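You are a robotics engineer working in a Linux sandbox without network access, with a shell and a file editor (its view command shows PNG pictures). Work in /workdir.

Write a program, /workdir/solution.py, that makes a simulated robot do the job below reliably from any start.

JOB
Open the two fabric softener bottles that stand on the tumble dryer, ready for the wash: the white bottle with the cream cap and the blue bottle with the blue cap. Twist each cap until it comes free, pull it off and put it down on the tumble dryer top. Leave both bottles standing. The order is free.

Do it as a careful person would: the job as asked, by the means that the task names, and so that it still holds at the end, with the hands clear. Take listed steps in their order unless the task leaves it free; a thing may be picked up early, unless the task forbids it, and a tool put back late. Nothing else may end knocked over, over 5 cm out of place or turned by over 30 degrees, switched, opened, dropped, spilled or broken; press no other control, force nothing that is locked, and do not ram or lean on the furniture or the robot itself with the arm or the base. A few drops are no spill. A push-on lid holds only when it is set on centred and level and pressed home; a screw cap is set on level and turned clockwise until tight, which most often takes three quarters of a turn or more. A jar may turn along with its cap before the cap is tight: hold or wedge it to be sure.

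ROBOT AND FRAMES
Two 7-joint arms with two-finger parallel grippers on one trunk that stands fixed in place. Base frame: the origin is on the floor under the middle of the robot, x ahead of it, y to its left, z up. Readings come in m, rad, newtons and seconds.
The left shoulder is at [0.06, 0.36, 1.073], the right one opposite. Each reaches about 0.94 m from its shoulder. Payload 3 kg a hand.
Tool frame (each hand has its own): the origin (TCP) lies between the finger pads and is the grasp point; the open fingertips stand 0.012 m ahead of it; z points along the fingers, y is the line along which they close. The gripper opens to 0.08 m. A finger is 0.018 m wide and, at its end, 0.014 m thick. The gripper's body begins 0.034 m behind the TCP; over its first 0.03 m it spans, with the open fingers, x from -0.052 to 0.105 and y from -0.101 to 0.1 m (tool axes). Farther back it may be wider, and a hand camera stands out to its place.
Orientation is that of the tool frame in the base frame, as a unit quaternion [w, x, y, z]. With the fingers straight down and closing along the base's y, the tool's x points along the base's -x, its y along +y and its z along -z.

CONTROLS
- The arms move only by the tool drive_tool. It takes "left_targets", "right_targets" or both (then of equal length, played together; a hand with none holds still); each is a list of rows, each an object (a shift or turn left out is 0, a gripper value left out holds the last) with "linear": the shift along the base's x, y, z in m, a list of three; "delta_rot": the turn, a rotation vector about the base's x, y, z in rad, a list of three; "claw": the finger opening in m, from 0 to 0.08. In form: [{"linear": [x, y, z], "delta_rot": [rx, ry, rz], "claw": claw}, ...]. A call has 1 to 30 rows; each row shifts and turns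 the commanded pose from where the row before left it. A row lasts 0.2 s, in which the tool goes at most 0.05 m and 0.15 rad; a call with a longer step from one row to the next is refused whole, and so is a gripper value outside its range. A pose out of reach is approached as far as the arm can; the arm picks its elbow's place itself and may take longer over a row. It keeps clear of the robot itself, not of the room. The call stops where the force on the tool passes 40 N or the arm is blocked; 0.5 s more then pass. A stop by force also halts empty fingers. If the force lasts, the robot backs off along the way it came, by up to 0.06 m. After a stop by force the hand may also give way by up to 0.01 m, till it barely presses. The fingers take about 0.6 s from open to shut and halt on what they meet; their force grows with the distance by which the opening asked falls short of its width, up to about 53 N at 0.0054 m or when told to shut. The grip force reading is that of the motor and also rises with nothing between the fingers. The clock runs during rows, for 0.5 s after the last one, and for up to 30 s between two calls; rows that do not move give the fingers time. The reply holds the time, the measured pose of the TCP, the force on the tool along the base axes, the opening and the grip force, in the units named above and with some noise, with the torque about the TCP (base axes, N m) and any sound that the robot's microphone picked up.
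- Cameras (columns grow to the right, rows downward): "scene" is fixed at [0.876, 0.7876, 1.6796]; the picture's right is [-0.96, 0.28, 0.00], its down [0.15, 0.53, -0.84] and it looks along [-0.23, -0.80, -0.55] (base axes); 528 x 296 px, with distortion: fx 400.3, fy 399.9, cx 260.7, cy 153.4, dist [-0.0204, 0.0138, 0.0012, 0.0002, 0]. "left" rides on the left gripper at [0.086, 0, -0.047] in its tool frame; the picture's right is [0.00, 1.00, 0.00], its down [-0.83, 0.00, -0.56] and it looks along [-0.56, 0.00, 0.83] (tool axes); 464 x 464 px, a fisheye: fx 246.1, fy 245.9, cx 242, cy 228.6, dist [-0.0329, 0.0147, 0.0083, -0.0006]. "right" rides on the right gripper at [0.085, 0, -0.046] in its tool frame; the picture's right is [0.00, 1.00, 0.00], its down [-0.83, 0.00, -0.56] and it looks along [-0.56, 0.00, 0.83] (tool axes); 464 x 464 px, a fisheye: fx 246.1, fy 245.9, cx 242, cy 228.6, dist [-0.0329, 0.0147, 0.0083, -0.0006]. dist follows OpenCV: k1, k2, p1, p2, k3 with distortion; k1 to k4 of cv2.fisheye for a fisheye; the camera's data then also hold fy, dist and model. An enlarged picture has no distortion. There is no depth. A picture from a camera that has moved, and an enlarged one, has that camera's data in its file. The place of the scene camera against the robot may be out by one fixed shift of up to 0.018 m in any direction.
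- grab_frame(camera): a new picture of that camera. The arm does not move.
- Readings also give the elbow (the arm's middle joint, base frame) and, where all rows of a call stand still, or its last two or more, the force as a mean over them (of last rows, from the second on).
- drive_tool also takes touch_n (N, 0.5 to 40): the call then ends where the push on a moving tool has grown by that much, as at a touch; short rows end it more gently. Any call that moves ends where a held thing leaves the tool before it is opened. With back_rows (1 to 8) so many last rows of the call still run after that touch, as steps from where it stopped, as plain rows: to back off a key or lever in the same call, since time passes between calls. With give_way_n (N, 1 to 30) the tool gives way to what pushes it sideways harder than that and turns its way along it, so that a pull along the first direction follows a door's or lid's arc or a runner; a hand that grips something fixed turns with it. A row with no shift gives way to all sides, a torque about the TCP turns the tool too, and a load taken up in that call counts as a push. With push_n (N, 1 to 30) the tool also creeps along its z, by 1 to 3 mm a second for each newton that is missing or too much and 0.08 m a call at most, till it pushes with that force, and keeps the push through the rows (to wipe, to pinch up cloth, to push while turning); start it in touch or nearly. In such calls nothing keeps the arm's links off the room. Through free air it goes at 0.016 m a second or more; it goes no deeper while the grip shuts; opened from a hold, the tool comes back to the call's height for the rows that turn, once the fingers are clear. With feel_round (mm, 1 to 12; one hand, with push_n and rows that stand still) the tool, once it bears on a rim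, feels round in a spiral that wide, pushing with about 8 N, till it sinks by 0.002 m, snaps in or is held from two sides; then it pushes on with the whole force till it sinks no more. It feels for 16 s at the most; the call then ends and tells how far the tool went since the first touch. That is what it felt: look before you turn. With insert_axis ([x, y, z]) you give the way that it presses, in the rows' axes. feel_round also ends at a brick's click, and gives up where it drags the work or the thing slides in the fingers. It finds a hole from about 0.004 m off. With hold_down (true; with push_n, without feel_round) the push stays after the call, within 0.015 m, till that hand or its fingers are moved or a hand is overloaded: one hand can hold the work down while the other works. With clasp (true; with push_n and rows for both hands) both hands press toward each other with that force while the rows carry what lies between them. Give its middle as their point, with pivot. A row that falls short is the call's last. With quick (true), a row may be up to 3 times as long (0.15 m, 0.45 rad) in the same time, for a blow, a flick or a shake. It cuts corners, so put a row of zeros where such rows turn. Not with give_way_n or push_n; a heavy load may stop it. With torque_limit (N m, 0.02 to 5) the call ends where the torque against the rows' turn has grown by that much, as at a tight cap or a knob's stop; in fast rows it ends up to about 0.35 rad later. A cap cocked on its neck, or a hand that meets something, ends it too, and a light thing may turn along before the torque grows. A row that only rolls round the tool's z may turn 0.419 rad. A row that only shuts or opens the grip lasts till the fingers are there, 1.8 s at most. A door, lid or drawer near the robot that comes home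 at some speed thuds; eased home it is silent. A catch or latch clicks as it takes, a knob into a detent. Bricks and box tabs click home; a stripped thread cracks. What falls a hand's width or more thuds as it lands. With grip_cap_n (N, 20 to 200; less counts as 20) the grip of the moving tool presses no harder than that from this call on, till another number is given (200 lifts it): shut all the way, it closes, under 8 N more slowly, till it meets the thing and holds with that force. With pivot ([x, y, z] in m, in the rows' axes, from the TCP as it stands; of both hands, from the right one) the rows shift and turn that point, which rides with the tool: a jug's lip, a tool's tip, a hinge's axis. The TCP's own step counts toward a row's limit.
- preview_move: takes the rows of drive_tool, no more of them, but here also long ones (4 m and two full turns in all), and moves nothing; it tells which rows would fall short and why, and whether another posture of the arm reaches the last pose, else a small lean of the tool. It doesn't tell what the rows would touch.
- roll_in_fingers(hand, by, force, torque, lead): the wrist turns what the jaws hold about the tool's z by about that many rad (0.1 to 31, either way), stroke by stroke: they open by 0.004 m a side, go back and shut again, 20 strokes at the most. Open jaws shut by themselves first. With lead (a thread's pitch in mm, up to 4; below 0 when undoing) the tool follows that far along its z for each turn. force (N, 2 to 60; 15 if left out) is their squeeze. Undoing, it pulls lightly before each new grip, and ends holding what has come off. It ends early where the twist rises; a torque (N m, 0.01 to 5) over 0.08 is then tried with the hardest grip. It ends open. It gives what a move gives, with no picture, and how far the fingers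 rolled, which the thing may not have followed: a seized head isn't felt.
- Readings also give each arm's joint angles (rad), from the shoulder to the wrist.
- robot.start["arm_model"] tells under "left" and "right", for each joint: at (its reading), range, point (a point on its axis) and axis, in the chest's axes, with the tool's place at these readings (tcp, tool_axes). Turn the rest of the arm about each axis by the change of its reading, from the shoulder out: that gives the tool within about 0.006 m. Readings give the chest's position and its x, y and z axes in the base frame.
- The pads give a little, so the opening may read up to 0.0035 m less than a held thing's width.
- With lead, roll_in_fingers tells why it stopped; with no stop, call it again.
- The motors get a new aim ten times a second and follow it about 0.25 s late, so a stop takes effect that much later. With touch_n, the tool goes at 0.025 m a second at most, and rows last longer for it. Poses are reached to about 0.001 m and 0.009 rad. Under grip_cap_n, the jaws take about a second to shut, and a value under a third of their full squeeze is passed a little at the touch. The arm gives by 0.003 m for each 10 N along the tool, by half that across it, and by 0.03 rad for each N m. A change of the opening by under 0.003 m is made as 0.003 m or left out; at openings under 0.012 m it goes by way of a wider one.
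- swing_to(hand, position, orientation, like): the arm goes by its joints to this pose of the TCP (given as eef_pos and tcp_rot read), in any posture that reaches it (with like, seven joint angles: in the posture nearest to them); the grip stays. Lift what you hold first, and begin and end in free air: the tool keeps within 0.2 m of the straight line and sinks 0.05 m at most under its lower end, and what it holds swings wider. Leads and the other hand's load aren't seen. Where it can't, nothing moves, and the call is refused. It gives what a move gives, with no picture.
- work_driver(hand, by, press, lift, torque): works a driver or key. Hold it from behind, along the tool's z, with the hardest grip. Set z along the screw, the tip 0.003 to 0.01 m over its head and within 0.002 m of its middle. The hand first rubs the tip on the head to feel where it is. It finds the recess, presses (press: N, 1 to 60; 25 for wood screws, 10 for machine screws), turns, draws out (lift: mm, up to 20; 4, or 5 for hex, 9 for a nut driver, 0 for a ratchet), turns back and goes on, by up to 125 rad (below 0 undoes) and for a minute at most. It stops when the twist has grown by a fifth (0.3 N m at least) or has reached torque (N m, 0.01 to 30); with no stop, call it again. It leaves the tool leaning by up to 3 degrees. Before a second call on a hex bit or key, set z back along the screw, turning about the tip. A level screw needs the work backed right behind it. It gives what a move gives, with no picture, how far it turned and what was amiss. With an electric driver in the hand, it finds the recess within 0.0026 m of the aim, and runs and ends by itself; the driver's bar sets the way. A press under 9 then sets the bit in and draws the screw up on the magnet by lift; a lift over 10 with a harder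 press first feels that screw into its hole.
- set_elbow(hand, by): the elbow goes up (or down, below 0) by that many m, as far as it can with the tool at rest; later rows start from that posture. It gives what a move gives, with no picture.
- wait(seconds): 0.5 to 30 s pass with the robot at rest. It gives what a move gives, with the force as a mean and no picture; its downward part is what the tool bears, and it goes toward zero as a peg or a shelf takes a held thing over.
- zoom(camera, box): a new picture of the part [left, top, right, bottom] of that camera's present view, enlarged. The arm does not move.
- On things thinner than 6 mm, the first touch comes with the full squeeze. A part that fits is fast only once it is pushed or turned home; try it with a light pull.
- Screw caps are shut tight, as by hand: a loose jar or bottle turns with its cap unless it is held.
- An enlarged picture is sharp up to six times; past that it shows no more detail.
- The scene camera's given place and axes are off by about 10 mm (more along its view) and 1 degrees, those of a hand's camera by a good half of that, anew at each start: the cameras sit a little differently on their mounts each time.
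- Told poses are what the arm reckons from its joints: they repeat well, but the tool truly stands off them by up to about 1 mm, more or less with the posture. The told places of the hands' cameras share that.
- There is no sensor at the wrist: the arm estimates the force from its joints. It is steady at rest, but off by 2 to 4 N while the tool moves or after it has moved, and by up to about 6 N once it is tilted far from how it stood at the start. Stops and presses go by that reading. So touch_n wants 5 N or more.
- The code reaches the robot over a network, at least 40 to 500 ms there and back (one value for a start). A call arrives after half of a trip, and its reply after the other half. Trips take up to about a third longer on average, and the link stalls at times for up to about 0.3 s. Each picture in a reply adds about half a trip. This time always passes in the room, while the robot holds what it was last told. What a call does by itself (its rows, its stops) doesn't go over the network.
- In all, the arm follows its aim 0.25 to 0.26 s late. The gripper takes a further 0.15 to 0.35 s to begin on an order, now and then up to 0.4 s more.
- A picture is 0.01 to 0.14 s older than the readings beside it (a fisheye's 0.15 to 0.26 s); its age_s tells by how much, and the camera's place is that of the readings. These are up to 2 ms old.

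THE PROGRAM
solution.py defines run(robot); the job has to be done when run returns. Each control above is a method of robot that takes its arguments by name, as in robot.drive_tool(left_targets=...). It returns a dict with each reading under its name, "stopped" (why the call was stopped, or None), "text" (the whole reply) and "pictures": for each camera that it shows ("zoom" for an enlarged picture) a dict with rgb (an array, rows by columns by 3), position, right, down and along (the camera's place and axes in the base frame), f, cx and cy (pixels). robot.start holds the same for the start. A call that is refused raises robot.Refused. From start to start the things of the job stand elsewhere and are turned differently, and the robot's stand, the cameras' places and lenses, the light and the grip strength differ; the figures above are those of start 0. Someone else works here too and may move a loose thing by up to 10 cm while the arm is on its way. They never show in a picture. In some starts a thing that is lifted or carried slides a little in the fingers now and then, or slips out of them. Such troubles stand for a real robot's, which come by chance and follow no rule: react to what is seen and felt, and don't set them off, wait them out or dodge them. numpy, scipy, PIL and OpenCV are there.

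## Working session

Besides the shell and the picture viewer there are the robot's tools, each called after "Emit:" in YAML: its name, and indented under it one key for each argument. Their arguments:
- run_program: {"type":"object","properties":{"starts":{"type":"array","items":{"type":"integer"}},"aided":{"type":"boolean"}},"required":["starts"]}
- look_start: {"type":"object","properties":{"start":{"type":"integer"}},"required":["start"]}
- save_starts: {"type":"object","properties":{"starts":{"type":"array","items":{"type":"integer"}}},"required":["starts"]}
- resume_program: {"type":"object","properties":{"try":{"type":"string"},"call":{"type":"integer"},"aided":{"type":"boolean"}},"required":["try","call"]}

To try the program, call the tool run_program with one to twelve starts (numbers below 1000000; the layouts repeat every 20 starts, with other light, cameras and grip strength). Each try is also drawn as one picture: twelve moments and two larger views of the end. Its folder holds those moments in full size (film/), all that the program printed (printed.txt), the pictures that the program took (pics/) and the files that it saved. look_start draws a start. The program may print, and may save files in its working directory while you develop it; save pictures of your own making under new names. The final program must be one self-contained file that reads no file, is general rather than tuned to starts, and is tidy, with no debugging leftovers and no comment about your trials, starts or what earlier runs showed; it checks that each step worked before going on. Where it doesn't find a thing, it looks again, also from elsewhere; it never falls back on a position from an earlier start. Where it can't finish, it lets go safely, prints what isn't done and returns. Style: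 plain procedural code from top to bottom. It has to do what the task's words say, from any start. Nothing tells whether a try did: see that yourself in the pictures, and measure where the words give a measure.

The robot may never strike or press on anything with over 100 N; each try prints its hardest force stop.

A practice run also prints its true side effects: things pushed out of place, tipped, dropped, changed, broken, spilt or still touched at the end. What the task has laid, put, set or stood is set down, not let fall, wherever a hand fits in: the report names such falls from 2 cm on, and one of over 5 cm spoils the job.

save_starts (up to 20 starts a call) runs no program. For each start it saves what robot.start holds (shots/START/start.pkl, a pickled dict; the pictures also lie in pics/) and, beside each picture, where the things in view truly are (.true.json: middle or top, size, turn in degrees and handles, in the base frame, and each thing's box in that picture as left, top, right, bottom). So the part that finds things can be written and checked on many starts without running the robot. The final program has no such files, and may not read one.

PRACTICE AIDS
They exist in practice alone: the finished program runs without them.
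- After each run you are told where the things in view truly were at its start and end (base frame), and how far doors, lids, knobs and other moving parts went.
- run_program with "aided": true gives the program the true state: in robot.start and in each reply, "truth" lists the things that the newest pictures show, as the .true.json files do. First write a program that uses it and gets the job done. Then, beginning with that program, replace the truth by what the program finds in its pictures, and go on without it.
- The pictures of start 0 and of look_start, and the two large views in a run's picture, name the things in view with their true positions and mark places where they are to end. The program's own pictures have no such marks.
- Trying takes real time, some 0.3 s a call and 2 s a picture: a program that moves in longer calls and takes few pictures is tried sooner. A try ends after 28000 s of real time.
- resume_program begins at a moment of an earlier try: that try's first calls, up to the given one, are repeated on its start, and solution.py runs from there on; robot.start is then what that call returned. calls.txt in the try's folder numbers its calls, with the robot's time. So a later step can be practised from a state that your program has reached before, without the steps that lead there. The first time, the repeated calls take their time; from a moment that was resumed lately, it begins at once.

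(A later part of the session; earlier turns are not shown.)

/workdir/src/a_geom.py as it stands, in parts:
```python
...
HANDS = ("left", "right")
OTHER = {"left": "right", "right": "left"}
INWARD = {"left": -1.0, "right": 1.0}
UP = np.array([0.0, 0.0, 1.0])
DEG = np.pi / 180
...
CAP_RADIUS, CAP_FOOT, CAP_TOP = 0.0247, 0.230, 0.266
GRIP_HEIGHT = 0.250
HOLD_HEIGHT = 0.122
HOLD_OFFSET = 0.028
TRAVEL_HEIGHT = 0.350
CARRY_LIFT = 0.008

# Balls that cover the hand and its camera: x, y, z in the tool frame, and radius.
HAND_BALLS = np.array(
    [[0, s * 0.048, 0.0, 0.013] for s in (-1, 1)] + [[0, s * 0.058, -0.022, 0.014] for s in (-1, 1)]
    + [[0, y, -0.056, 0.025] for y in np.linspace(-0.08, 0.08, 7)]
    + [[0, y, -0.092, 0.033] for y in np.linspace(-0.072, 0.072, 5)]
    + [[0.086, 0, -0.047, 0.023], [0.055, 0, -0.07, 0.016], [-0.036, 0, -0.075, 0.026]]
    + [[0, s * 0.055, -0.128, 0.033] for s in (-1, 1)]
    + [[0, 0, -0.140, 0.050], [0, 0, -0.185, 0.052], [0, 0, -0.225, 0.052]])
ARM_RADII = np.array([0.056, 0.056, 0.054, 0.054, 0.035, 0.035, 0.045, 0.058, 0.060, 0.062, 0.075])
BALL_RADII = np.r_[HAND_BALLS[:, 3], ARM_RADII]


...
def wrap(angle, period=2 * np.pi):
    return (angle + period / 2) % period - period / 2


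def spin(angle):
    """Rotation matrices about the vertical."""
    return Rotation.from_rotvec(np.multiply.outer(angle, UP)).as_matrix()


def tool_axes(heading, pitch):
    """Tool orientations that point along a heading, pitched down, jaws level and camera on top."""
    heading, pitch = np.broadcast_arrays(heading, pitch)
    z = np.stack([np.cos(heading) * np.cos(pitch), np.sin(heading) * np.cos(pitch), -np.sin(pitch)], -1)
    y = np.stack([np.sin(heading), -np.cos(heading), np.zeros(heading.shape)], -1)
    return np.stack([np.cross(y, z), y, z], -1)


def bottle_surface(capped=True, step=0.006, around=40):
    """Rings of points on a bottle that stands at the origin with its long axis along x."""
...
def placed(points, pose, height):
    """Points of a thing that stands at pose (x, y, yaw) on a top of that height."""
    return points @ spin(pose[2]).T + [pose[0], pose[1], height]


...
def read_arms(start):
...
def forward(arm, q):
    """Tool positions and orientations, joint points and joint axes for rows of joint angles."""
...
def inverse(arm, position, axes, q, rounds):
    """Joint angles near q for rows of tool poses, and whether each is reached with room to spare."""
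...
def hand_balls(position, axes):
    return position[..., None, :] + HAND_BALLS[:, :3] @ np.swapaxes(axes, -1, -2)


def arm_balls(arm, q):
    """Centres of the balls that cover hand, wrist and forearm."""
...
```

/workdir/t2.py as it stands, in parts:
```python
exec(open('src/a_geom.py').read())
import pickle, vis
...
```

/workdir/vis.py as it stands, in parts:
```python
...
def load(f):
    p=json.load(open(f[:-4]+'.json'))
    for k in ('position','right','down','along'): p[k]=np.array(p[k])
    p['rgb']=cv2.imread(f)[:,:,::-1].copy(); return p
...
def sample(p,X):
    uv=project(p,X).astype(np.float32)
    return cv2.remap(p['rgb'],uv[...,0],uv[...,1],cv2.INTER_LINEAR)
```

View /workdir/t.png

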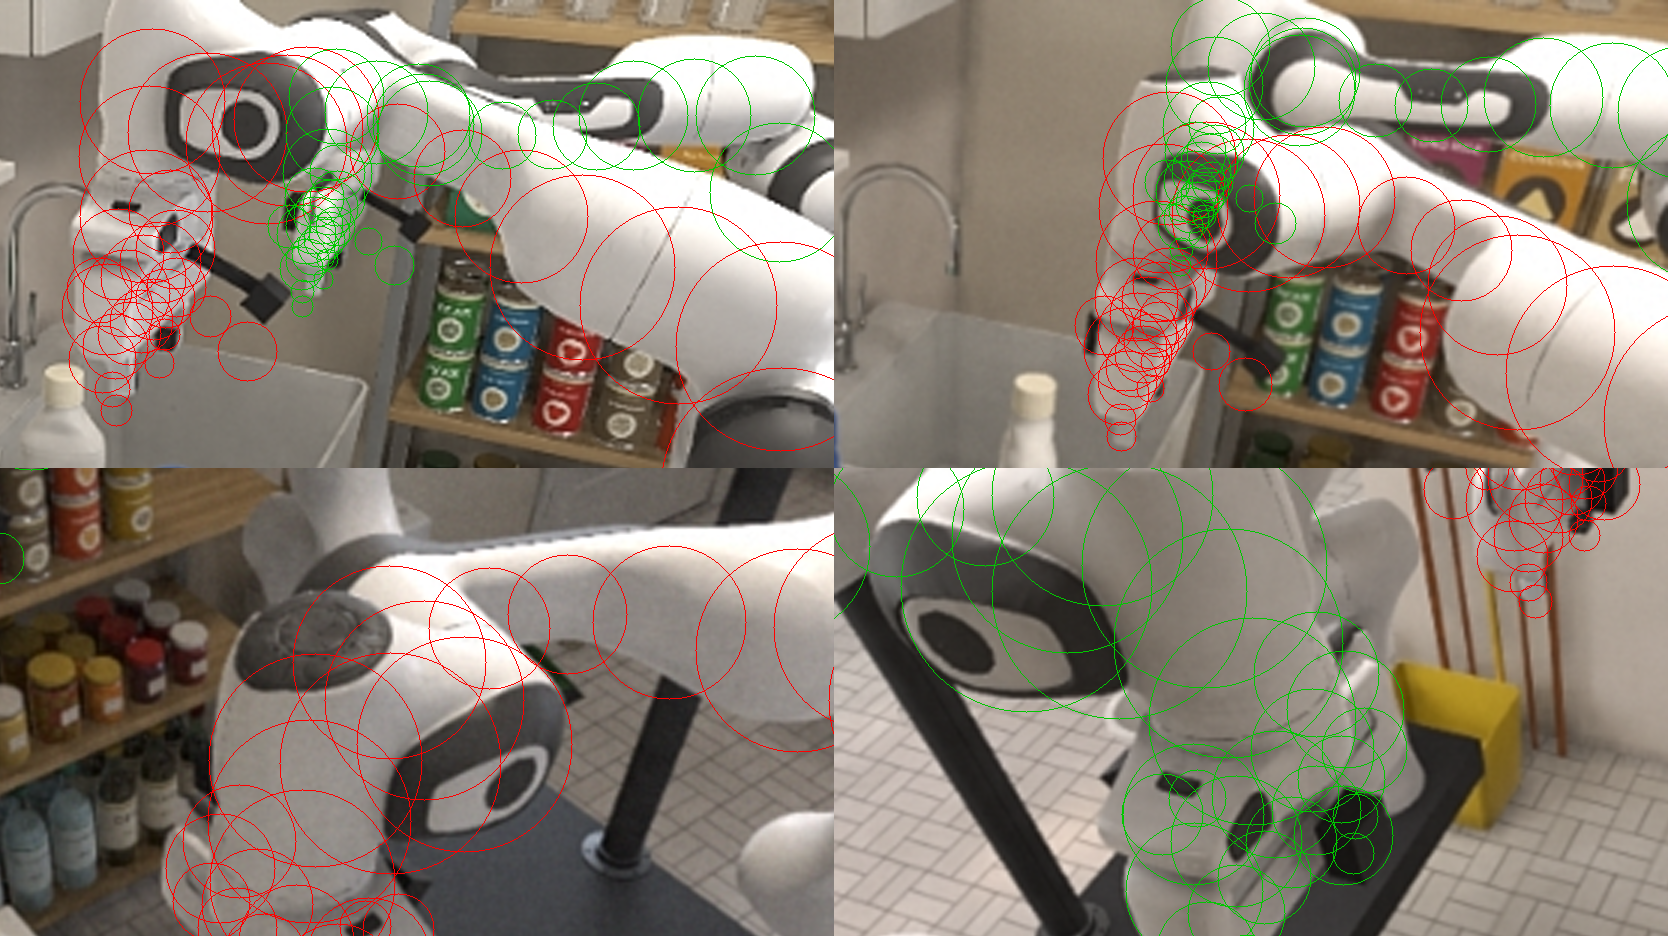

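```bash
cd /workdir; cat > t3.py <<'E'
import pickle, vis, json, numpy as np, cv2
out=[]
def top(i):
    return [t for t in json.load(open(f'shots/{i}/pics/000_left.true.json'))['things'] if 'top' in t][0]['top']
for i,c,z in [(2,'scene',1.35),(19,'scene',1.35),(13,'scene',1.35),(8,'left',0.85),(3,'right',0.85)]:
    s=pickle.load(open(f'shots/{i}/start.pkl','rb')); p=s['pictures'][c]; t=top(i)
    y,x=np.meshgrid(np.arange(0.4,-0.4,-0.002),np.arange(0.4,-0.4,-0.002))
    im=vis.sample(p,np.stack([x+t[0],y+t[1],0*x+z],-1))[:,:,::-1].copy()
    for v in range(0,400,50): cv2.line(im,(0,v),(8,v),(0,0,255)); cv2.putText(im,'%.1f'%(0.4-v*0.002),(10,v+4),0,0.4,(0,0,255))
    cv2.rectangle(im,(55,62),(345,337),(0,255,0))
    out.append(im)
cv2.imwrite('t.png',np.hstack(out))
E
python3 t3.py
```

```text
(no output)
```

View /workdir/t.png

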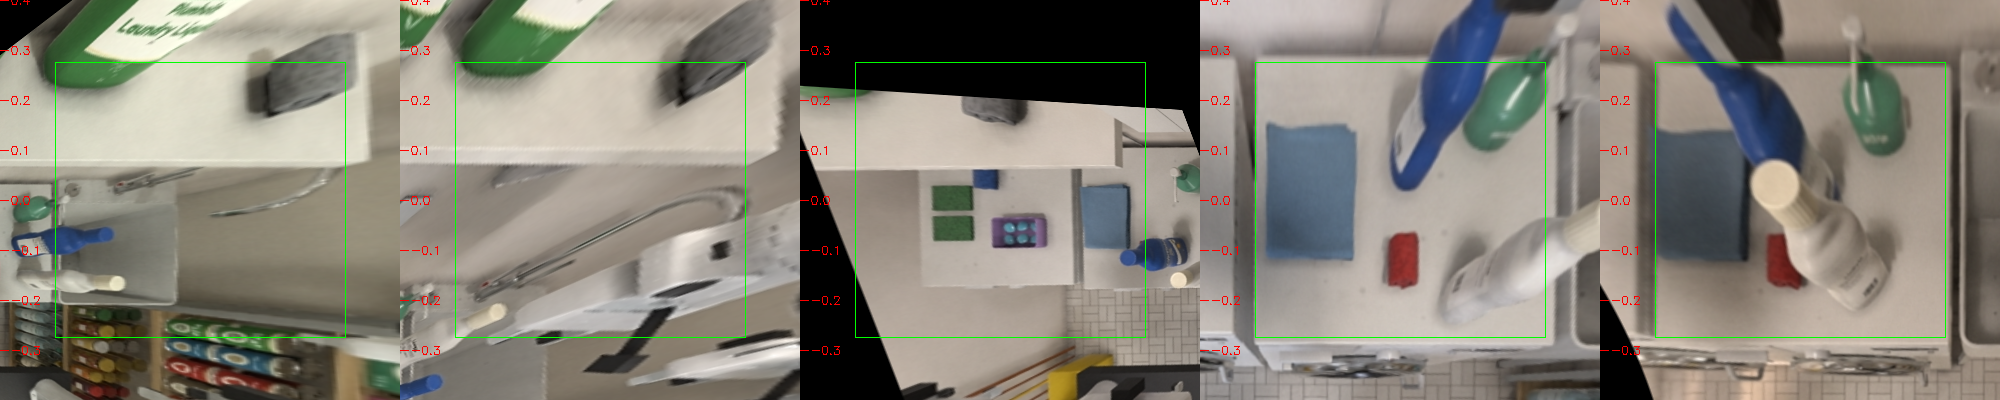

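```bash
cd /workdir; python3 - <<'E'
s=open('src/a_geom.py').read()
s=s.replace("[[0.086, 0, -0.047, 0.023], [0.055, 0, -0.07, 0.016], [-0.036, 0, -0.075, 0.026]]","[[0.095, 0, -0.060, 0.027], [0.06, 0, -0.086, 0.018], [-0.036, 0, -0.078, 0.025]]")
s=s.replace("[0, 0, -0.225, 0.052]])","[0, 0, -0.240, 0.052]])")
open('src/a_geom.py','w').write(s)
E
cat > src/b_plan.py <<'E'


# ---------------------------------------------------------------- planning

def cap_surface():
    return bottle_surface()[-8:].reshape(-1, 3) - CAP_FOOT * UP


def things(world, without=None):
    """Search tree of all that stands on the top, but for one bottle."""
    parts = [world["clutter"], [[0.0, 0.0, -1.0]]]
    parts += [placed(bottle_surface(b["capped"]).reshape(-1, 3), b["pose"], world["height"])
              for b in world["bottles"] if b is not without]
    parts += [cap_surface() + [x, y, world["height"]] for x, y in world["caps"]]
    return cKDTree(np.vstack(parts))


def room_for(world, tree, centres, radii, other_arm=None):
    """The least gap that each set of balls leaves to the things, the furniture and the other arm."""
    x, z = centres[..., 0] - world["front"], centres[..., 2] - world["height"]
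    gap = np.minimum(tree.query(centres, distance_upper_bound=0.12)[0], 0.12)
    gap = np.minimum(gap, np.hypot(np.maximum(-PANEL_DEPTH - x, 0), np.maximum(z, 0)))
    gap = np.minimum(gap, np.hypot(np.maximum(SHELF_SETBACK - x, 0), np.maximum(SHELF_HEIGHT - z, 0)))
    if other_arm is not None:
        apart = np.linalg.norm(centres[..., None, :] - other_arm, axis=-1) - BALL_RADII
        gap = np.minimum(gap, apart.min(-1) - ARM_GAP)
    return (gap - radii).min(-1)


def on_top(world, points, margin):
    x, y = points[..., 0], points[..., 1]
    return ((x > world["front"] + margin) & (x < world["front"] + TOP_DEPTH - margin)
            & (y > world["right"] + margin) & (y < world["right"] + TOP_WIDTH - margin))


def follow(world, tree, hand, positions, axes, seeds, margin, other_arm=None, balls=slice(None)):
    """Track candidate tool paths; gives the indices of those that work, their gaps and joint angles."""
    arm = world["arms"][hand]
    to_flange = positions - 0.21 * axes[..., 2] - arm["point"][0]
    along = (to_flange * axes[..., 2]).sum(-1)
    across = np.sqrt(np.maximum((to_flange ** 2).sum(-1) - along ** 2, 0))
    keep = np.flatnonzero((np.hypot(along, across - 0.088) < 0.718).all(1))
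    gaps = room_for(world, tree, hand_balls(positions[keep], axes[keep])[..., balls, :], HAND_BALLS[balls, 3])
    keep = keep[gaps.min(1) > margin]
    q, gap, track = seeds[keep], np.full(len(keep), 1.0), np.zeros((len(positions), positions.shape[1], 7))
    for k in range(positions.shape[1]):
        if not len(keep):
            break
        q, reached = inverse(arm, positions[keep, k], axes[keep, k], q, 14 if k else 30)
        gap = np.minimum(gap, room_for(world, tree, arm_balls(arm, q)[:, balls], BALL_RADII[balls], other_arm))
        good = reached & (gap > margin)
        if k:
            good &= np.abs(q - track[keep, k - 1]).max(1) < 1.1
        keep, q, gap = keep[good], q[good], gap[good]
        track[keep, k] = q
    return keep, gap, track[keep]


def bearing(world, hand, place):
    offset = np.asarray(place)[..., :2] - world["arms"][hand]["point"][0, :2]
    return np.arctan2(offset[..., 1], offset[..., 0])


def way_in(world, position, axes, back):
    """The two poses before a grip: overhead, and backed off along the fingers."""
    near = position - back * axes[..., 2]
    over = near.copy()
    over[..., 2] = np.maximum(near[..., 2], world["height"] + TRAVEL_HEIGHT)
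    return over, near


def strain(world, hand, track):
    """A cost for postures near a joint's end or near full stretch."""
    limits = world["arms"][hand]["range"]
    spare = np.minimum(track - limits[:, 0], limits[:, 1] - track).min((1, 2))
    return np.maximum(0.3 - spare, 0) + np.maximum(0.95 - track[:, :, 3].min(1), 0)


def cap_grips(world, bottle, start, end, margin, hands=HANDS, other_arm=None):
    """Grips on the cap that can take it from one bottle pose to another, the best first."""
    tree, grips = things(world, bottle), []
    turn = end[2] - start[2]
    steps = int(max(abs(turn) / (25 * DEG), np.hypot(*(end - start)[:2]) / 0.05)) + 1
    stops = np.linspace(start, end, steps + 1)
    pitch, slew = (v.ravel() * DEG for v in np.meshgrid(PITCHES, np.arange(-200, 31, 10)))
    pitch, slew = (v[(slew > -95 * DEG) | (pitch > 89 * DEG)] for v in (pitch, slew))
    for hand in hands:
        aim = bearing(world, hand, start)
        heading = aim + INWARD[hand] * slew
        axes = tool_axes(heading[:, None] + stops[:, 2] - start[2], pitch[:, None])
        middle = np.c_[stops[:, :2], np.full(len(stops), world["height"] + GRIP_HEIGHT)] + 0 * axes[..., 0]
        (over, near), (last, off) = (way_in(world, middle[:, k], axes[:, k], 0.06) for k in (0, -1))
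        positions = np.concatenate([np.stack([over, near], 1), middle, np.stack([off, last], 1)], 1)
        axes = axes[:, np.r_[0, 0, 0:len(stops), -1, -1]]
        seeds = np.tile([INWARD[hand] * aim, 0.6, 0.0, 1.3, 0.0, 0.0, 0.0], (len(pitch), 1))
        seeds[:, 5], seeds[:, 6] = np.maximum(pitch - 0.2, 0.45), np.maximum(-np.pi - slew, -3.5)
        keep, gap, track = follow(world, tree, hand, positions, axes, seeds, margin, other_arm)
        cost = 0.4 * (np.pi / 2 - pitch[keep]) + 20 * np.maximum(0.03 - gap, 0) + strain(world, hand, track)
        grips += [{"hand": hand, "heading": heading[i], "pitch": pitch[i], "turn": turn, "track": t,
                   "cost": c + 0.02 * abs(slew[i])} for i, t, c in zip(keep, track, cost)]
    return sorted(grips, key=lambda grip: grip["cost"])


def stroke_grips(world, bottle, pose, margin, hands=HANDS, other_arm=None, strokes=STROKES):
    """Grips for unscrewing at that pose, with the longest stroke that fits."""
    for stroke in strokes:
        grips = cap_grips(world, bottle, pose, pose + [0, 0, stroke * DEG], margin, hands, other_arm)
        if grips:
            return grips
    return []


def bottle_room(world, tree, poses):
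    """The gap round a bottle at each of these poses; none where its foot would leave the top."""
    outline = bottle_surface(around=20)[[2, 8, 16, 26]].reshape(-1, 3)
    points = outline @ np.swapaxes(spin(poses[:, 2]), 1, 2) + (poses * [1, 1, 0] + world["height"] * UP)[:, None]
    gap = np.minimum(tree.query(points, distance_upper_bound=0.06)[0].min(1), 0.06)
    return np.where(on_top(world, points[:, :20], 0.008).all(1), gap, -1.0)


def way_is_free(world, tree, start, end, margin):
    """Whether a bottle can go straight there; where it stands cramped, it must not get more so."""
    steps = int(max(abs(end[2] - start[2]) / (15 * DEG), np.hypot(*(end - start)[:2]) / 0.015)) + 2
    gaps = bottle_room(world, tree, np.linspace(start, end, steps))
    return gaps.min() >= min(margin + 0.004, gaps[0] - 0.002, gaps[-1] - 0.002)


def plan_carry(world, bottle, start, end, margin):
    """Legs (end pose, grip) that take a bottle there: at once, or with the turning done apart, near the robot."""
    tree = things(world, bottle)
    share = [0, 0, end[2] - start[2]]
    routes = [[start, end]]
    for parts in ([0.5], [1.0], [1.0, 0.5]) if abs(share[2]) > 20 * DEG else ():
        if end[0] < start[0]:
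            routes.append([start] + [end - np.multiply(share, p) for p in parts] + [end])
        else:
            routes.append([start] + [start + np.multiply(share, p) for p in parts[::-1]] + [end])
    for route in routes:
        pairs = [(a, b) for a, b in zip(route, route[1:]) if np.abs(a - b).max() > 1e-6]
        if not all(way_is_free(world, tree, a, b, margin) for a, b in pairs):
            continue
        legs = []
        for a, b in pairs:
            grips = cap_grips(world, bottle, a, b, margin)
            if not grips:
                break
            legs.append((b, grips[0]))
        else:
            return legs
    return None


def hold_paths(world, poses):
    """Tool paths to the waist of bottles at these poses, along their yaw."""
    axes = tool_axes(poses[:, 2], 0.0)
    grip = poses * [1, 1, 0] + (world["height"] + HOLD_HEIGHT) * UP - HOLD_OFFSET * axes[:, :, 2]
    over, near = way_in(world, grip, axes, 0.065)
    positions = np.stack([over, (2 * over + near) / 3, (over + 2 * near) / 3, near, grip], 1)
    return positions, np.repeat(axes[:, None], 5, 1)


def body_holds(world, bottle, poses, hand, margin):
    """The best hold on the body for each pose that has one."""
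    positions, axes = hold_paths(world, poses)
    tree, holds = things(world, bottle), {}
    for posture in HOLD_POSTURES:
        seeds = np.tile(posture, (len(poses), 1))
        seeds[:, 0] += INWARD[hand] * bearing(world, hand, poses)
        keep, gap, track = follow(world, tree, hand, positions, axes, seeds, margin)
        cost = 20 * np.maximum(0.03 - gap, 0) + strain(world, hand, track)
        for i, t, c in zip(keep, track, cost):
            if i not in holds or c < holds[i]["cost"]:
                holds[i] = {"hand": hand, "track": t, "cost": c}
    return holds


def top_grid(world, step, margin, depth):
    x, y = np.meshgrid(np.arange(margin, depth, step), np.arange(margin, TOP_WIDTH - margin + 1e-6, step))
    return np.c_[x.ravel() + world["front"], y.ravel() + world["right"]]


def is_home(bottle, pose):
    off = pose - bottle["home"]
    return np.hypot(*off[:2]) < HOME_SHIFT and abs(off[2]) < HOME_TURN


def plan_station(world, bottle, rest, margin):
    """Where to loosen the cap: a bottle pose with a hold on the body and a stroke for the other hand."""
    tree, now = things(world, bottle), bottle["pose"]
    places = np.vstack([now[:2], rest[:2], top_grid(world, 0.03, 0.065, 0.30)])
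    places = places[np.hypot(*(places - now[:2]).T) < 0.33]
    turns = np.r_[0, -12, 12, np.arange(-130, 131, 20)] * DEG
    poses = np.c_[np.repeat(places, len(turns), 0), np.tile(now[2] + turns, len(places))]
    poses = poses[(bottle_room(world, tree, poses) > margin + 0.004) | (np.abs(poses - now).max(1) < 1e-6)]
    options = []
    for hand in HANDS:
        facing = poses.copy()
        aim = bearing(world, hand, poses) + INWARD[hand] * 15 * DEG
        facing[:, 2] = aim + wrap(poses[:, 2] - aim, np.pi)
        usable = np.flatnonzero(np.abs(facing[:, 2] - aim) < 45 * DEG)
        for i, hold in body_holds(world, bottle, facing[usable], hand, margin).items():
            pose = poses[usable[i]]
            stretch = np.hypot(*(pose[:2] - world["arms"][OTHER[hand]]["point"][0, :2]))
            cost = (hold["cost"] + 2.0 * np.hypot(*(pose - now)[:2]) + 0.15 * abs(pose[2] - now[2])
                    + 6.0 * max(stretch - 0.74, 0) + 0.4 * (not is_home(bottle, pose))
                    + 0.3 * (np.abs(pose - now).max() > 1e-6) + 10 * max(0.025 - bottle_room(world, tree, pose[None])[0], 0))
            options.append((cost, pose, hold))
    tried = 0
    for cost, pose, hold in sorted(options, key=lambda option: option[0]):
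        if not (way_is_free(world, tree, now, pose, margin) and way_is_free(world, tree, pose, rest, margin)):
            continue
        tried += 1
        if tried > 25:
            break
        holder = arm_balls(world["arms"][hold["hand"]], hold["track"][-1:])[0]
        twists = stroke_grips(world, bottle, pose, margin, [OTHER[hold["hand"]]], holder, LOOSENING_STROKES)
        there = plan_carry(world, bottle, now, pose, margin) if twists else None
        if there is None:
            continue
        back = [] if is_home(bottle, pose) else plan_carry(world, bottle, pose, rest, margin)
        if back is not None:
            return {"pose": pose, "hold": hold, "twist": twists[0], "there": there, "back": back, "cost": cost}
    return None


def plan_cap_place(world, hand, pitch, q, margin):
    """Where and how a hand in posture q, with a cap taken at that pitch, can set it down."""
    tree = things(world)
    places = top_grid(world, 0.025, 0.05, 0.34)
    places = places[tree.query(np.c_[places, np.full(len(places), world["height"] + 0.015)])[0] > CAP_RADIUS + 0.025]
    index, slew, tilt = (v.ravel() for v in np.meshgrid(
        np.arange(len(places)), np.array([-90, -60, -40, -20, 0, 15]) * DEG, np.array([0, 10, 20]) * DEG))
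    index, slew, tilt = (v[(pitch + tilt < 65 * DEG) | (tilt == 0)] for v in (index, slew, tilt))
    heading = bearing(world, hand, places[index]) + INWARD[hand] * slew
    axes = tool_axes(heading, pitch + tilt)
    down = np.c_[places[index], np.full(len(index), world["height"] + GRIP_HEIGHT - CAP_FOOT + 0.004)]
    over = down + (TRAVEL_HEIGHT - GRIP_HEIGHT + CAP_FOOT) * UP
    start, start_axes = (v[0] for v in forward(world["arms"][hand], q[None])[:2])
    first = np.arctan2(start_axes[0, 1], -start_axes[1, 1])
    swing = wrap(heading - first + INWARD[hand] * (-np.pi - q[6] - slew)) - INWARD[hand] * (-np.pi - q[6] - slew)
    share = np.array([0.25, 0.5, 0.75])
    positions = np.concatenate([start + share[:, None] * (over - start)[:, None],
                                np.linspace(over, down, 6, axis=1)], 1)
    axes = np.concatenate([tool_axes(first + share * swing[:, None], pitch + share * tilt[:, None]),
                           np.repeat(axes[:, None], 6, 1)], 1)
    keep, gap, track = follow(world, tree, hand, positions, axes, np.tile(q, (len(index), 1)), margin,
                              balls=slice(2, None))
    if not len(keep):
        return None
    edge = np.minimum(down[keep, 0] - world["front"], down[keep, 1] - world["right"])
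    cost = (20 * np.maximum(0.03 - gap, 0) + strain(world, hand, track) + 3.0 * tilt[keep] + 0.05 * np.abs(swing[keep])
            + 0.5 * np.linalg.norm((down[keep] - start)[:, :2], axis=1) + 6.0 * np.maximum(0.09 - edge, 0))
    best = keep[np.argmin(cost)]
    return {"place": down[best, :2], "swing": swing[best], "tilt": tilt[best], "track": track[np.argmin(cost)]}


def plan_finish(world, bottle, pose, margin):
    """A grip that can run the cap off at that pose and then set it down, with the place for the cap."""
    was = bottle["pose"], bottle["capped"]
    tried = []
    for grip in stroke_grips(world, bottle, pose, margin):
        if (grip["hand"], grip["pitch"]) in tried or len(tried) > 3:
            continue
        tried.append((grip["hand"], grip["pitch"]))
        bottle.update(pose=pose, capped=False)
        place = plan_cap_place(world, grip["hand"], grip["pitch"], grip["track"][-1], margin)
        bottle.update(pose=was[0], capped=was[1])
        if place:
            return grip, place
    return None


def plan_rest(world, bottle, margin):
    """Where the bottle is to end: at home, or a little nearer to a hand if that gives room for the strokes."""
    tree, best = things(world, bottle), None
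    headings = [bearing(world, hand, bottle["home"]) + np.pi for hand in HANDS] + [2.0, -2.0]
    for shift in [np.zeros(3)] + [REST_SHIFT * np.array([np.cos(h), np.sin(h), 0]) for h in headings]:
        pose = bottle["home"] + shift
        finish = way_is_free(world, tree, bottle["home"], pose, margin) and plan_finish(world, bottle, pose, margin)
        if finish:
            cost = finish[0]["cost"] - finish[0]["turn"] + 3.0 * finish[1]["tilt"] + 0.25 * shift.any()
            if best is None or cost < best["cost"]:
                best = {"pose": pose, "grip": finish[0], "place": finish[1], "cost": cost}
            if best["cost"] < -1.0:
                break
    return best


def plan_bottle(world, bottle, margin):
    rest = plan_rest(world, bottle, margin)
    station = rest and plan_station(world, bottle, rest["pose"], margin)
    return station and {"rest": rest, "station": station}
E
python3 - <<'E'
s=open('/workdir/src/a_geom.py').read()
s=s.replace("CARRY_LIFT = 0.008\n","""CARRY_LIFT = 0.008
HOME_SHIFT, HOME_TURN, REST_SHIFT = 0.038, 18 * DEG, 0.028

# The dryer's top, its controls in front, and the wall shelf over its rear part (m, from its front edge).
TOP_DEPTH, TOP_WIDTH, PANEL_DEPTH = 0.55, 0.58, 0.04
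SHELF_SETBACK, SHELF_HEIGHT = 0.335, 0.465

PITCHES = (28, 34, 40, 47, 55, 65, 77, 90)
STROKES, LOOSENING_STROKES = (120, 90, 70, 50, 35, 22), (90, 60, 45)
HOLD_POSTURES = np.array([[-0.9, 0.8, 1.0, 1.8, 2.5, 0.7, -0.5], [0.0, 0.5, 0.0, 1.8, 2.3, 0.9, 0.3],
                          [0.0, 0.5, 0.0, 1.8, -2.5, 0.9, -0.3]])
ARM_GAP = 0.015
""")
open('/workdir/src/a_geom.py','w').write(s)
E
cat > lay.py <<'E'
import json, pickle, numpy as np
def truth(i):
    th=json.load(open(f'shots/{i}/pics/000_left.true.json'))['things']
    top=[t for t in th if 'top' in t][0]['top']
    return top,[np.array([t['centre'][0],t['centre'][1],np.radians(t['yaw'])]) for t in th if t['name']=='fabric softener']
def boxpts(c,s,h,step=0.01):
    g=np.stack(np.meshgrid(np.arange(-s[0]/2,s[0]/2+1e-6,step),np.arange(-s[1]/2,s[1]/2+1e-6,step),np.arange(0,h+1e-6,step)),-1).reshape(-1,3)
    return g+[c[0],c[1],0.85]
def clutter(top):
    t=np.array(top[:2])
    return np.vstack([boxpts(t+[-0.135,0.02],(0.10,0.06),0.06),boxpts(t+[0.003,0.191],(0.26,0.18),0.03),boxpts(t+[0.145,-0.16],(0.11,0.11),0.12),boxpts(t+[0.10,-0.16],(0.12,0.02),0.16)])
def make_world(read_arms,top,poses):
    s=pickle.load(open('shots/0/start.pkl','rb'))
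    return {'arms':read_arms(s),'height':0.85,'front':top[0]-0.275,'right':top[1]-0.29,'clutter':clutter(top),'caps':[],
      'bottles':[{'name':n,'pose':p.copy(),'home':p.copy(),'capped':True} for n,p in zip(('white','blue'),poses)]}
E
cat > t4.py <<'E'
exec(open('src/a_geom.py').read()+open('src/b_plan.py').read())
import lay,time,sys
np.set_printoptions(precision=3,suppress=True)
def g(x): return '%s p%d h%d t%d'%(x['hand'][0],round(x['pitch']/DEG),x['heading']/DEG,round(x['turn']/DEG))
for i in map(int,sys.argv[1:]):
    w=lay.make_world(read_arms,*lay.truth(i))
    for b in w['bottles']:
        t=time.time(); rest=plan_rest(w,b,0.01); t1=time.time()-t; st=rest and plan_station(w,b,rest['pose'],0.01)
        print(i,b['pose'][:2],'%.1f/%.1fs'%(t1,time.time()-t),end=' ')
        if rest: print('rest',(rest['pose']-b['home'])[:2],g(rest['grip']),'cap',rest['place']['place'],'tilt',round(rest['place']['tilt']/DEG),end=' | ')
        if st: print('st',st['pose'][:2],round((st['pose'][2]-b['pose'][2])/DEG),st['hold']['hand'][0],'q5 %.1f'%st['hold']['track'][-1,4],g(st['twist']),'c%.2f'%st['cost'],[g(l[1]) for l in st['there']],len(st['back']))
        else: print('NONE')
E
export OMP_NUM_THREADS=1; (python3 t4.py 0 1 2 3 4 5 6 7 8 9 > o1.txt 2>&1 & python3 t4.py 10 11 12 13 14 15 16 17 18 19 > o2.txt 2>&1; wait); cat o1.txt o2.txt
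```

```text
0 [ 0.696 -0.061] 0.1/1.5s rest [0. 0.] r p90 h-84 t120 cap [ 0.68 -0.19] tilt 0 | st [ 0.696 -0.061] 0 l q5 2.8 r p90 h-84 t90 c0.24 [] 0
0 [0.876 0.043] 1.0/3.0s rest [-0.026  0.01 ] l p47 h-51 t70 cap [0.655 0.21 ] tilt 0 | NONE
1 [ 0.629 -0.043] 0.2/1.4s rest [0. 0.] l p90 h-35 t120 cap [0.655 0.235] tilt 0 | st [ 0.629 -0.043] -10 l q5 2.0 r p90 h-110 t90 c0.33 ['l p90 h-35 t-10'] 0
1 [ 0.784 -0.126] 0.1/1.9s rest [0. 0.] r p55 h-52 t120 cap [ 0.63 -0.19] tilt 0 | NONE
2 [ 0.679 -0.126] 0.1/2.6s rest [0. 0.] r p90 h-89 t120 cap [0.63 0.01] tilt 0 | NONE
2 [ 0.837 -0.091] 0.1/2.2s rest [0. 0.] r p55 h-30 t90 cap [ 0.63  -0.015] tilt 0 | NONE
3 [ 0.685 -0.079] 0.1/1.5s rest [0. 0.] r p90 h-85 t120 cap [ 0.655 -0.19 ] tilt 0 | st [ 0.685 -0.079] -12 l q5 2.6 r p90 h-95 t90 c0.37 ['r p90 h24 t-12'] 0
3 [0.849 0.006] 1.1/3.0s rest [-0.025 -0.012] r p47 h-25 t90 cap [0.655 0.21 ] tilt 0 | NONE
4 [ 0.7   -0.033] 0.1/1.5s rest [0. 0.] r p90 h-82 t120 cap [ 0.655 -0.14 ] tilt 0 | st [ 0.7   -0.033] 0 r q5 -2.4 l p65 h-51 t90 c0.07 [] 0
4 [0.878 0.015] 1.0/2.4s rest [-0.026  0.011] l p47 h-52 t70 cap [0.655 0.285] tilt 0 | NONE
5 [ 0.847 -0.059] 2.6/3.7s rest [0. 0.] r p47 h-29 t90 cap [ 0.73  -0.115] tilt 0 | st [ 0.825 -0.085] 12 l q5 -2.6 r p55 h-30 t60 c0.95 ['r p55 h10 t12'] 0
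5 [0.908 0.072] 2.5/4.6s rest [-0.012  0.025] l p34 h-47 t70 cap [ 0.73 -0.04] tilt 0 | NONE
6 [ 0.879 -0.146] 2.2/3.4s rest [-0.027 -0.007] r p55 h-35 t90 cap [ 0.755 -0.065] tilt 0 | st [ 0.725 -0.035] -12 l q5 -2.4 r p65 h-43 t90 c1.11 ['r p55 h14 t-12'] 1
6 [ 0.909 -0.008] 3.3/4.8s rest [-0.012  0.025] l p28 h-52 t70 cap [ 0.805 -0.04 ] tilt 10 | st [ 0.695 -0.005] -10 r q5 2.1 l p65 h10 t45 c1.15 ['l p28 h-23 t-10'] 1
7 [ 0.658 -0.11 ] 0.2/1.5s rest [0. 0.] r p77 h-47 t120 cap [0.63  0.135] tilt 0 | st [ 0.645 -0.085] 12 r q5 2.5 l p65 h-7 t45 c0.39 ['r p90 h22 t12'] 0
7 [0.841 0.031] 1.1/3.0s rest [-0.026  0.011] l p40 h-52 t90 cap [0.655 0.235] tilt 0 | NONE
8 [ 0.661 -0.006] 0.1/1.3s rest [0. 0.] l p90 h-31 t120 cap [0.655 0.285] tilt 0 | st [ 0.661 -0.006] 12 l q5 -2.6 r p90 h-59 t90 c0.34 ['r p90 h30 t12'] 0
8 [0.924 0.102] 1.7/3.5s rest [-0.027  0.008] l p34 h-46 t50 cap [0.655 0.21 ] tilt 0 | NONE
9 [ 0.833 -0.202] 1.0/2.2s rest [0. 0.] r p34 h-58 t90 cap [ 0.755 -0.14 ] tilt 0 | st [ 0.765 -0.175] -30 l q5 -2.4 r p77 h-55 t90 c0.92 ['r p65 h-28 t-30'] 1
9 [ 0.859 -0.001] 3.9/6.0s rest [-0.026 -0.011] r p40 h-25 t90 cap [ 0.73  -0.065] tilt 0 | st [ 0.705 -0.025] -70 l q5 -2.4 r p77 h-42 t90 c1.19 ['r p47 h24 t-70'] 1
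10 [ 0.674 -0.146] 0.3/1.6s rest [0. 0.] r p40 h-50 t120 cap [0.705 0.185] tilt 0 | st [ 0.674 -0.146] -10 l q5 1.2 r p90 h-130 t90 c0.34 ['r p90 h19 t-10'] 0
10 [ 0.889 -0.058] 0.9/1.8s rest [-0.026 -0.01 ] r p55 h-19 t70 cap [0.68  0.135] tilt 0 | st [ 0.695 -0.025] 30 l q5 2.1 r p90 h-102 t90 c1.20 ['r p55 h10 t30'] 1
11 [ 0.867 -0.129] 0.7/1.7s rest [-0.027 -0.008] r p55 h-34 t90 cap [0.68  0.135] tilt 0 | NONE
11 [ 0.705 -0.045] 0.1/1.6s rest [0. 0.] r p90 h-83 t120 cap [ 0.705 -0.19 ] tilt 0 | st [ 0.705 -0.045] -10 r q5 2.5 l p55 h-2 t45 c0.46 ['l p77 h-32 t-10'] 0
12 [ 0.836 -0.125] 0.3/1.7s rest [0. 0.] r p55 h-33 t90 cap [ 0.705 -0.14 ] tilt 0 | st [ 0.765 -0.175] 0 l q5 2.4 r p65 h-65 t60 c0.89 ['r p55 h16 t0'] 1
12 [0.946 0.06 ] 2.3/5.3s rest [-0.027  0.009] l p28 h-38 t50 cap [ 0.73 -0.09] tilt 10 | NONE
13 [ 0.652 -0.184] 0.1/1.2s rest [0. 0.] r p77 h-53 t120 cap [0.63  0.135] tilt 0 | st [ 0.652 -0.184] 30 l q5 -2.6 r p90 h-73 t90 c0.86 ['r p90 h-3 t30'] 1
13 [ 0.719 -0.038] 0.1/1.3s rest [0. 0.] r p65 h-43 t120 cap [0.63  0.135] tilt 0 | st [ 0.645 -0.025] -10 r q5 -2.4 l p90 h-43 t90 c0.88 ['l p77 h-31 t-10'] 1
14 [ 0.663 -0.225] 0.1/1.3s rest [0. 0.] r p90 h-97 t120 cap [ 0.705 -0.09 ] tilt 0 | st [ 0.663 -0.225] 0 l q5 2.1 r p90 h-107 t90 c0.00 [] 0
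14 [ 0.859 -0.041] 1.5/3.0s rest [-0.012 -0.025] r p47 h-29 t90 cap [0.655 0.135] tilt 0 | st [ 0.735 -0.135] 0 l q5 2.4 r p90 h-101 t90 c1.23 ['r p55 h21 t0'] 1
15 [ 0.614 -0.161] 0.1/0.8s rest [0. 0.] r p90 h-110 t120 cap [ 0.63  -0.015] tilt 0 | st [ 0.645 -0.175] -12 l q5 -2.3 r p90 h-62 t90 c0.40 ['r p90 h9 t-12'] 0
15 [ 0.752 -0.098] 0.1/1.1s rest [0. 0.] r p65 h-49 t120 cap [0.63 0.01] tilt 0 | st [ 0.705 -0.085] -50 l q5 2.3 r p90 h-96 t90 c1.00 ['r p77 h30 t-50'] 1
16 [ 0.739 -0.184] 0.1/1.2s rest [0. 0.] r p90 h-95 t120 cap [ 0.63  -0.065] tilt 0 | st [ 0.739 -0.184] 0 l q5 -2.7 r p90 h-65 t90 c0.13 [] 0
16 [ 0.928 -0.013] 1.0/3.2s rest [-0.026  0.011] l p28 h-43 t50 cap [ 0.655 -0.065] tilt 10 | NONE
17 [ 0.863 -0.027] 2.4/4.0s rest [-0.012 -0.025] r p47 h-28 t90 cap [ 0.755 -0.14 ] tilt 0 | st [ 0.735 -0.055] -10 l q5 -2.6 r p65 h-55 t90 c1.00 ['r p47 h22 t-10'] 1
17 [0.84 0.1 ] 1.1/3.2s rest [-0.012  0.025] l p47 h-46 t90 cap [ 0.68 -0.04] tilt 0 | NONE
18 [ 0.705 -0.083] 0.1/2.2s rest [0. 0.] r p90 h-86 t120 cap [ 0.705 -0.215] tilt 0 | st [ 0.675 -0.075] 12 r q5 2.6 l p65 h-5 t45 c0.64 ['r p90 h23 t12'] 0
18 [0.624 0.14 ] 0.2/0.9s rest [0. 0.] l p65 h-21 t120 cap [ 0.63  -0.165] tilt 0 | st [0.645 0.135] -12 r q5 -2.5 l p90 h-31 t90 c0.37 ['l p90 h-11 t-12'] 0
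19 [ 0.82  -0.084] 0.2/1.7s rest [0. 0.] r p55 h-30 t90 cap [ 0.68  -0.115] tilt 0 | st [ 0.645 -0.065] -10 r q5 -2.5 l p77 h-45 t90 c1.08 ['r p65 h19 t-10'] 1
19 [0.607 0.097] 0.2/1.6s rest [0. 0.] l p90 h-25 t120 cap [0.655 0.285] tilt 0 | st [0.645 0.025] 0 l q5 1.9 r p90 h-106 t90 c0.87 ['l p90 h-25 t0'] 1
```

```bash
cd /workdir; cat > t5.py <<'E'
exec(open('src/a_geom.py').read()+open('src/b_plan.py').read())
import lay,time,sys
np.set_printoptions(precision=3,suppress=True,linewidth=200)
def g(x): return '%s p%d h%d t%d'%(x['hand'][0],round(x['pitch']/DEG),x['heading']/DEG,round(x['turn']/DEG))
w=lay.make_world(read_arms,*lay.truth(0)); b=w['bottles'][1]
w['bottles']=[b]; w['clutter']=np.zeros((0,3))
for xy in [(0.70,0),(0.76,0),(0.80,0.0),(0.84,0.0),(0.84,0.06),(0.84,-0.06),(0.87,0.0)]:
    row=[]
    for az in range(-90,11,10):
        pose=np.array([*xy,az*DEG]); H=body_holds(w,b,pose[None],'left',0.01)
        if not H: row.append('%d:-'%az); continue
        holder=arm_balls(w['arms']['left'],H[0]['track'][-1:])[0]
        t=stroke_grips(w,b,pose,0.01,['right'],holder,(90,60,45,30))
        row.append('%d:'%az+('p%dt%d'%(round(t[0]['pitch']/DEG),round(t[0]['turn']/DEG)) if t else 'H'))
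    print(xy,' '.join(row))
E
python3 t5.py
```

```text
(0.7, 0) -90:p77t30 -80:p77t30 -70:p65t30 -60:p65t45 -50:p65t45 -40:p65t60 -30:- -20:- -10:p65t90 0:p65t90 10:p77t90
(0.76, 0) -90:p65t30 -80:H -70:H -60:H -50:p55t30 -40:p55t45 -30:- -20:- -10:p65t60 0:p65t60 10:p65t90
(0.8, 0.0) -90:p55t30 -80:H -70:H -60:H -50:H -40:p55t30 -30:- -20:- -10:p55t60 0:p55t60 10:p55t60
(0.84, 0.0) -90:H -80:H -70:H -60:H -50:H -40:H -30:- -20:- -10:p55t45 0:p55t60 10:p55t60
(0.84, 0.06) -90:H -80:H -70:H -60:H -50:H -40:H -30:H -20:- -10:p55t30 0:p55t30 10:p55t30
(0.84, -0.06) -90:- -80:H -70:H -60:H -50:p55t30 -40:p55t30 -30:- -20:- -10:p55t60 0:p55t60 10:p55t90
(0.87, 0.0) -90:- -80:H -70:H -60:H -50:H -40:H -30:- -20:- -10:p55t30 0:p55t30 10:p55t30
```

```bash
cd /workdir; python3 - <<'E'
s=open('src/a_geom.py').read()
s=s.replace("PITCHES = (28, 34, 40, 47, 55, 65, 77, 90)","PITCHES = (28, 34, 40, 47, 55, 65, 77, 90, 103, 115, 125, 133, 140)")
s=s.replace("(90, 60, 45)","(90, 60, 40)")
open('src/a_geom.py','w').write(s)
s=open('src/b_plan.py').read()
s=s.replace("np.arange(-200, 31, 10)))\n    pitch, slew = (v[(slew > -95 * DEG) | (pitch > 89 * DEG)] for v in (pitch, slew))",
"np.arange(-280, 31, 10)))\n    lean = np.abs(np.pi / 2 - pitch)\n    pitch, slew, lean = (v[np.cos(slew) * np.cos(pitch) > -0.05] for v in (pitch, slew, lean))")
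s=s.replace("np.maximum(pitch - 0.2, 0.45)","np.maximum(1.37 - lean, 0.45)")
s=s.replace("cost = 0.4 * (np.pi / 2 - pitch[keep]) + 20","cost = 0.4 * lean[keep] + 0.4 * np.maximum(pitch[keep] - np.pi / 2, 0) + 20")
s=s.replace("top_grid(world, 0.03, 0.065, 0.30)","top_grid(world, 0.03, 0.065, 0.34)").replace("tried > 25","tried > 60")
open('src/b_plan.py','w').write(s)
E
sed -i 's/(90,60,45,30)/(90,60,40,30)/' t5.py; python3 t5.py; python3 - <<'E'
exec(open('/workdir/src/a_geom.py').read()+open('/workdir/src/b_plan.py').read())
import lay
np.set_printoptions(precision=2,suppress=True,linewidth=200)
w=lay.make_world(read_arms,*lay.truth(0)); b=w['bottles'][1]
w['bottles']=[b]; w['clutter']=np.zeros((0,3))
for P in ([-0.5,1.4,1.4,1.3,0.3,-0.2,-1.6],[-0.7,1.2,1.3,1.5,1.5,0.6,-2.4],[-0.7,1.4,1.4,1.5,2.5,0.6,-1.0]):
  HOLD_POSTURES=np.array([P])
  for xy in [(0.70,0),(0.84,0.0)]:
    for az in (-70,-50,-30,-20,-10):
        pose=np.array([*xy,az*DEG]); H=body_holds(w,b,pose[None],'left',0.01)
        if H: q=H[0]['track'][-1]; print(xy,az,q,forward(w['arms']['left'],q[None])[2][0,3:5].ravel())
  print()
E
```

```text
(0.7, 0) -90:p103t60 -80:p115t60 -70:p103t40 -60:p65t40 -50:p65t40 -40:p65t60 -30:- -20:- -10:p65t90 0:p65t90 10:p77t90
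(0.76, 0) -90:p140t60 -80:p125t40 -70:p140t40 -60:p140t30 -50:p55t30 -40:p55t40 -30:- -20:- -10:p65t60 0:p65t60 10:p65t90
(0.8, 0.0) -90:p125t40 -80:p140t40 -70:p140t30 -60:H -50:H -40:p55t30 -30:- -20:- -10:p55t60 0:p55t60 10:p55t60
(0.84, 0.0) -90:p140t30 -80:H -70:H -60:H -50:H -40:H -30:- -20:- -10:p55t40 0:p55t60 10:p55t60
(0.84, 0.06) -90:p140t30 -80:H -70:H -60:H -50:H -40:H -30:H -20:- -10:p55t30 0:p55t40 10:p55t40
(0.84, -0.06) -90:- -80:p140t30 -70:H -60:H -50:p55t30 -40:p55t40 -30:- -20:- -10:p55t60 0:p55t60 10:p55t90
(0.87, 0.0) -90:- -80:H -70:H -60:H -50:H -40:H -30:- -20:- -10:p55t30 0:p55t40 10:p55t40

(0.7, 0) -50 [-0.75  1.43  1.4   1.85  2.47  0.29 -0.79] [0.35 0.51 1.1  0.6  0.22 1.03]
(0.84, 0.0) -50 [-0.45  1.67  1.65  1.32  1.5  -0.05 -0.04] [0.38 0.42 1.05 0.69 0.18 1.06]

(0.7, 0) -50 [-0.74  1.35  1.36  1.87  2.44  0.34 -0.68] [0.35 0.51 1.13 0.59 0.22 1.04]
(0.84, 0.0) -50 [-0.45  1.67  1.65  1.32  1.5  -0.05 -0.04] [0.38 0.42 1.05 0.69 0.18 1.06]
```

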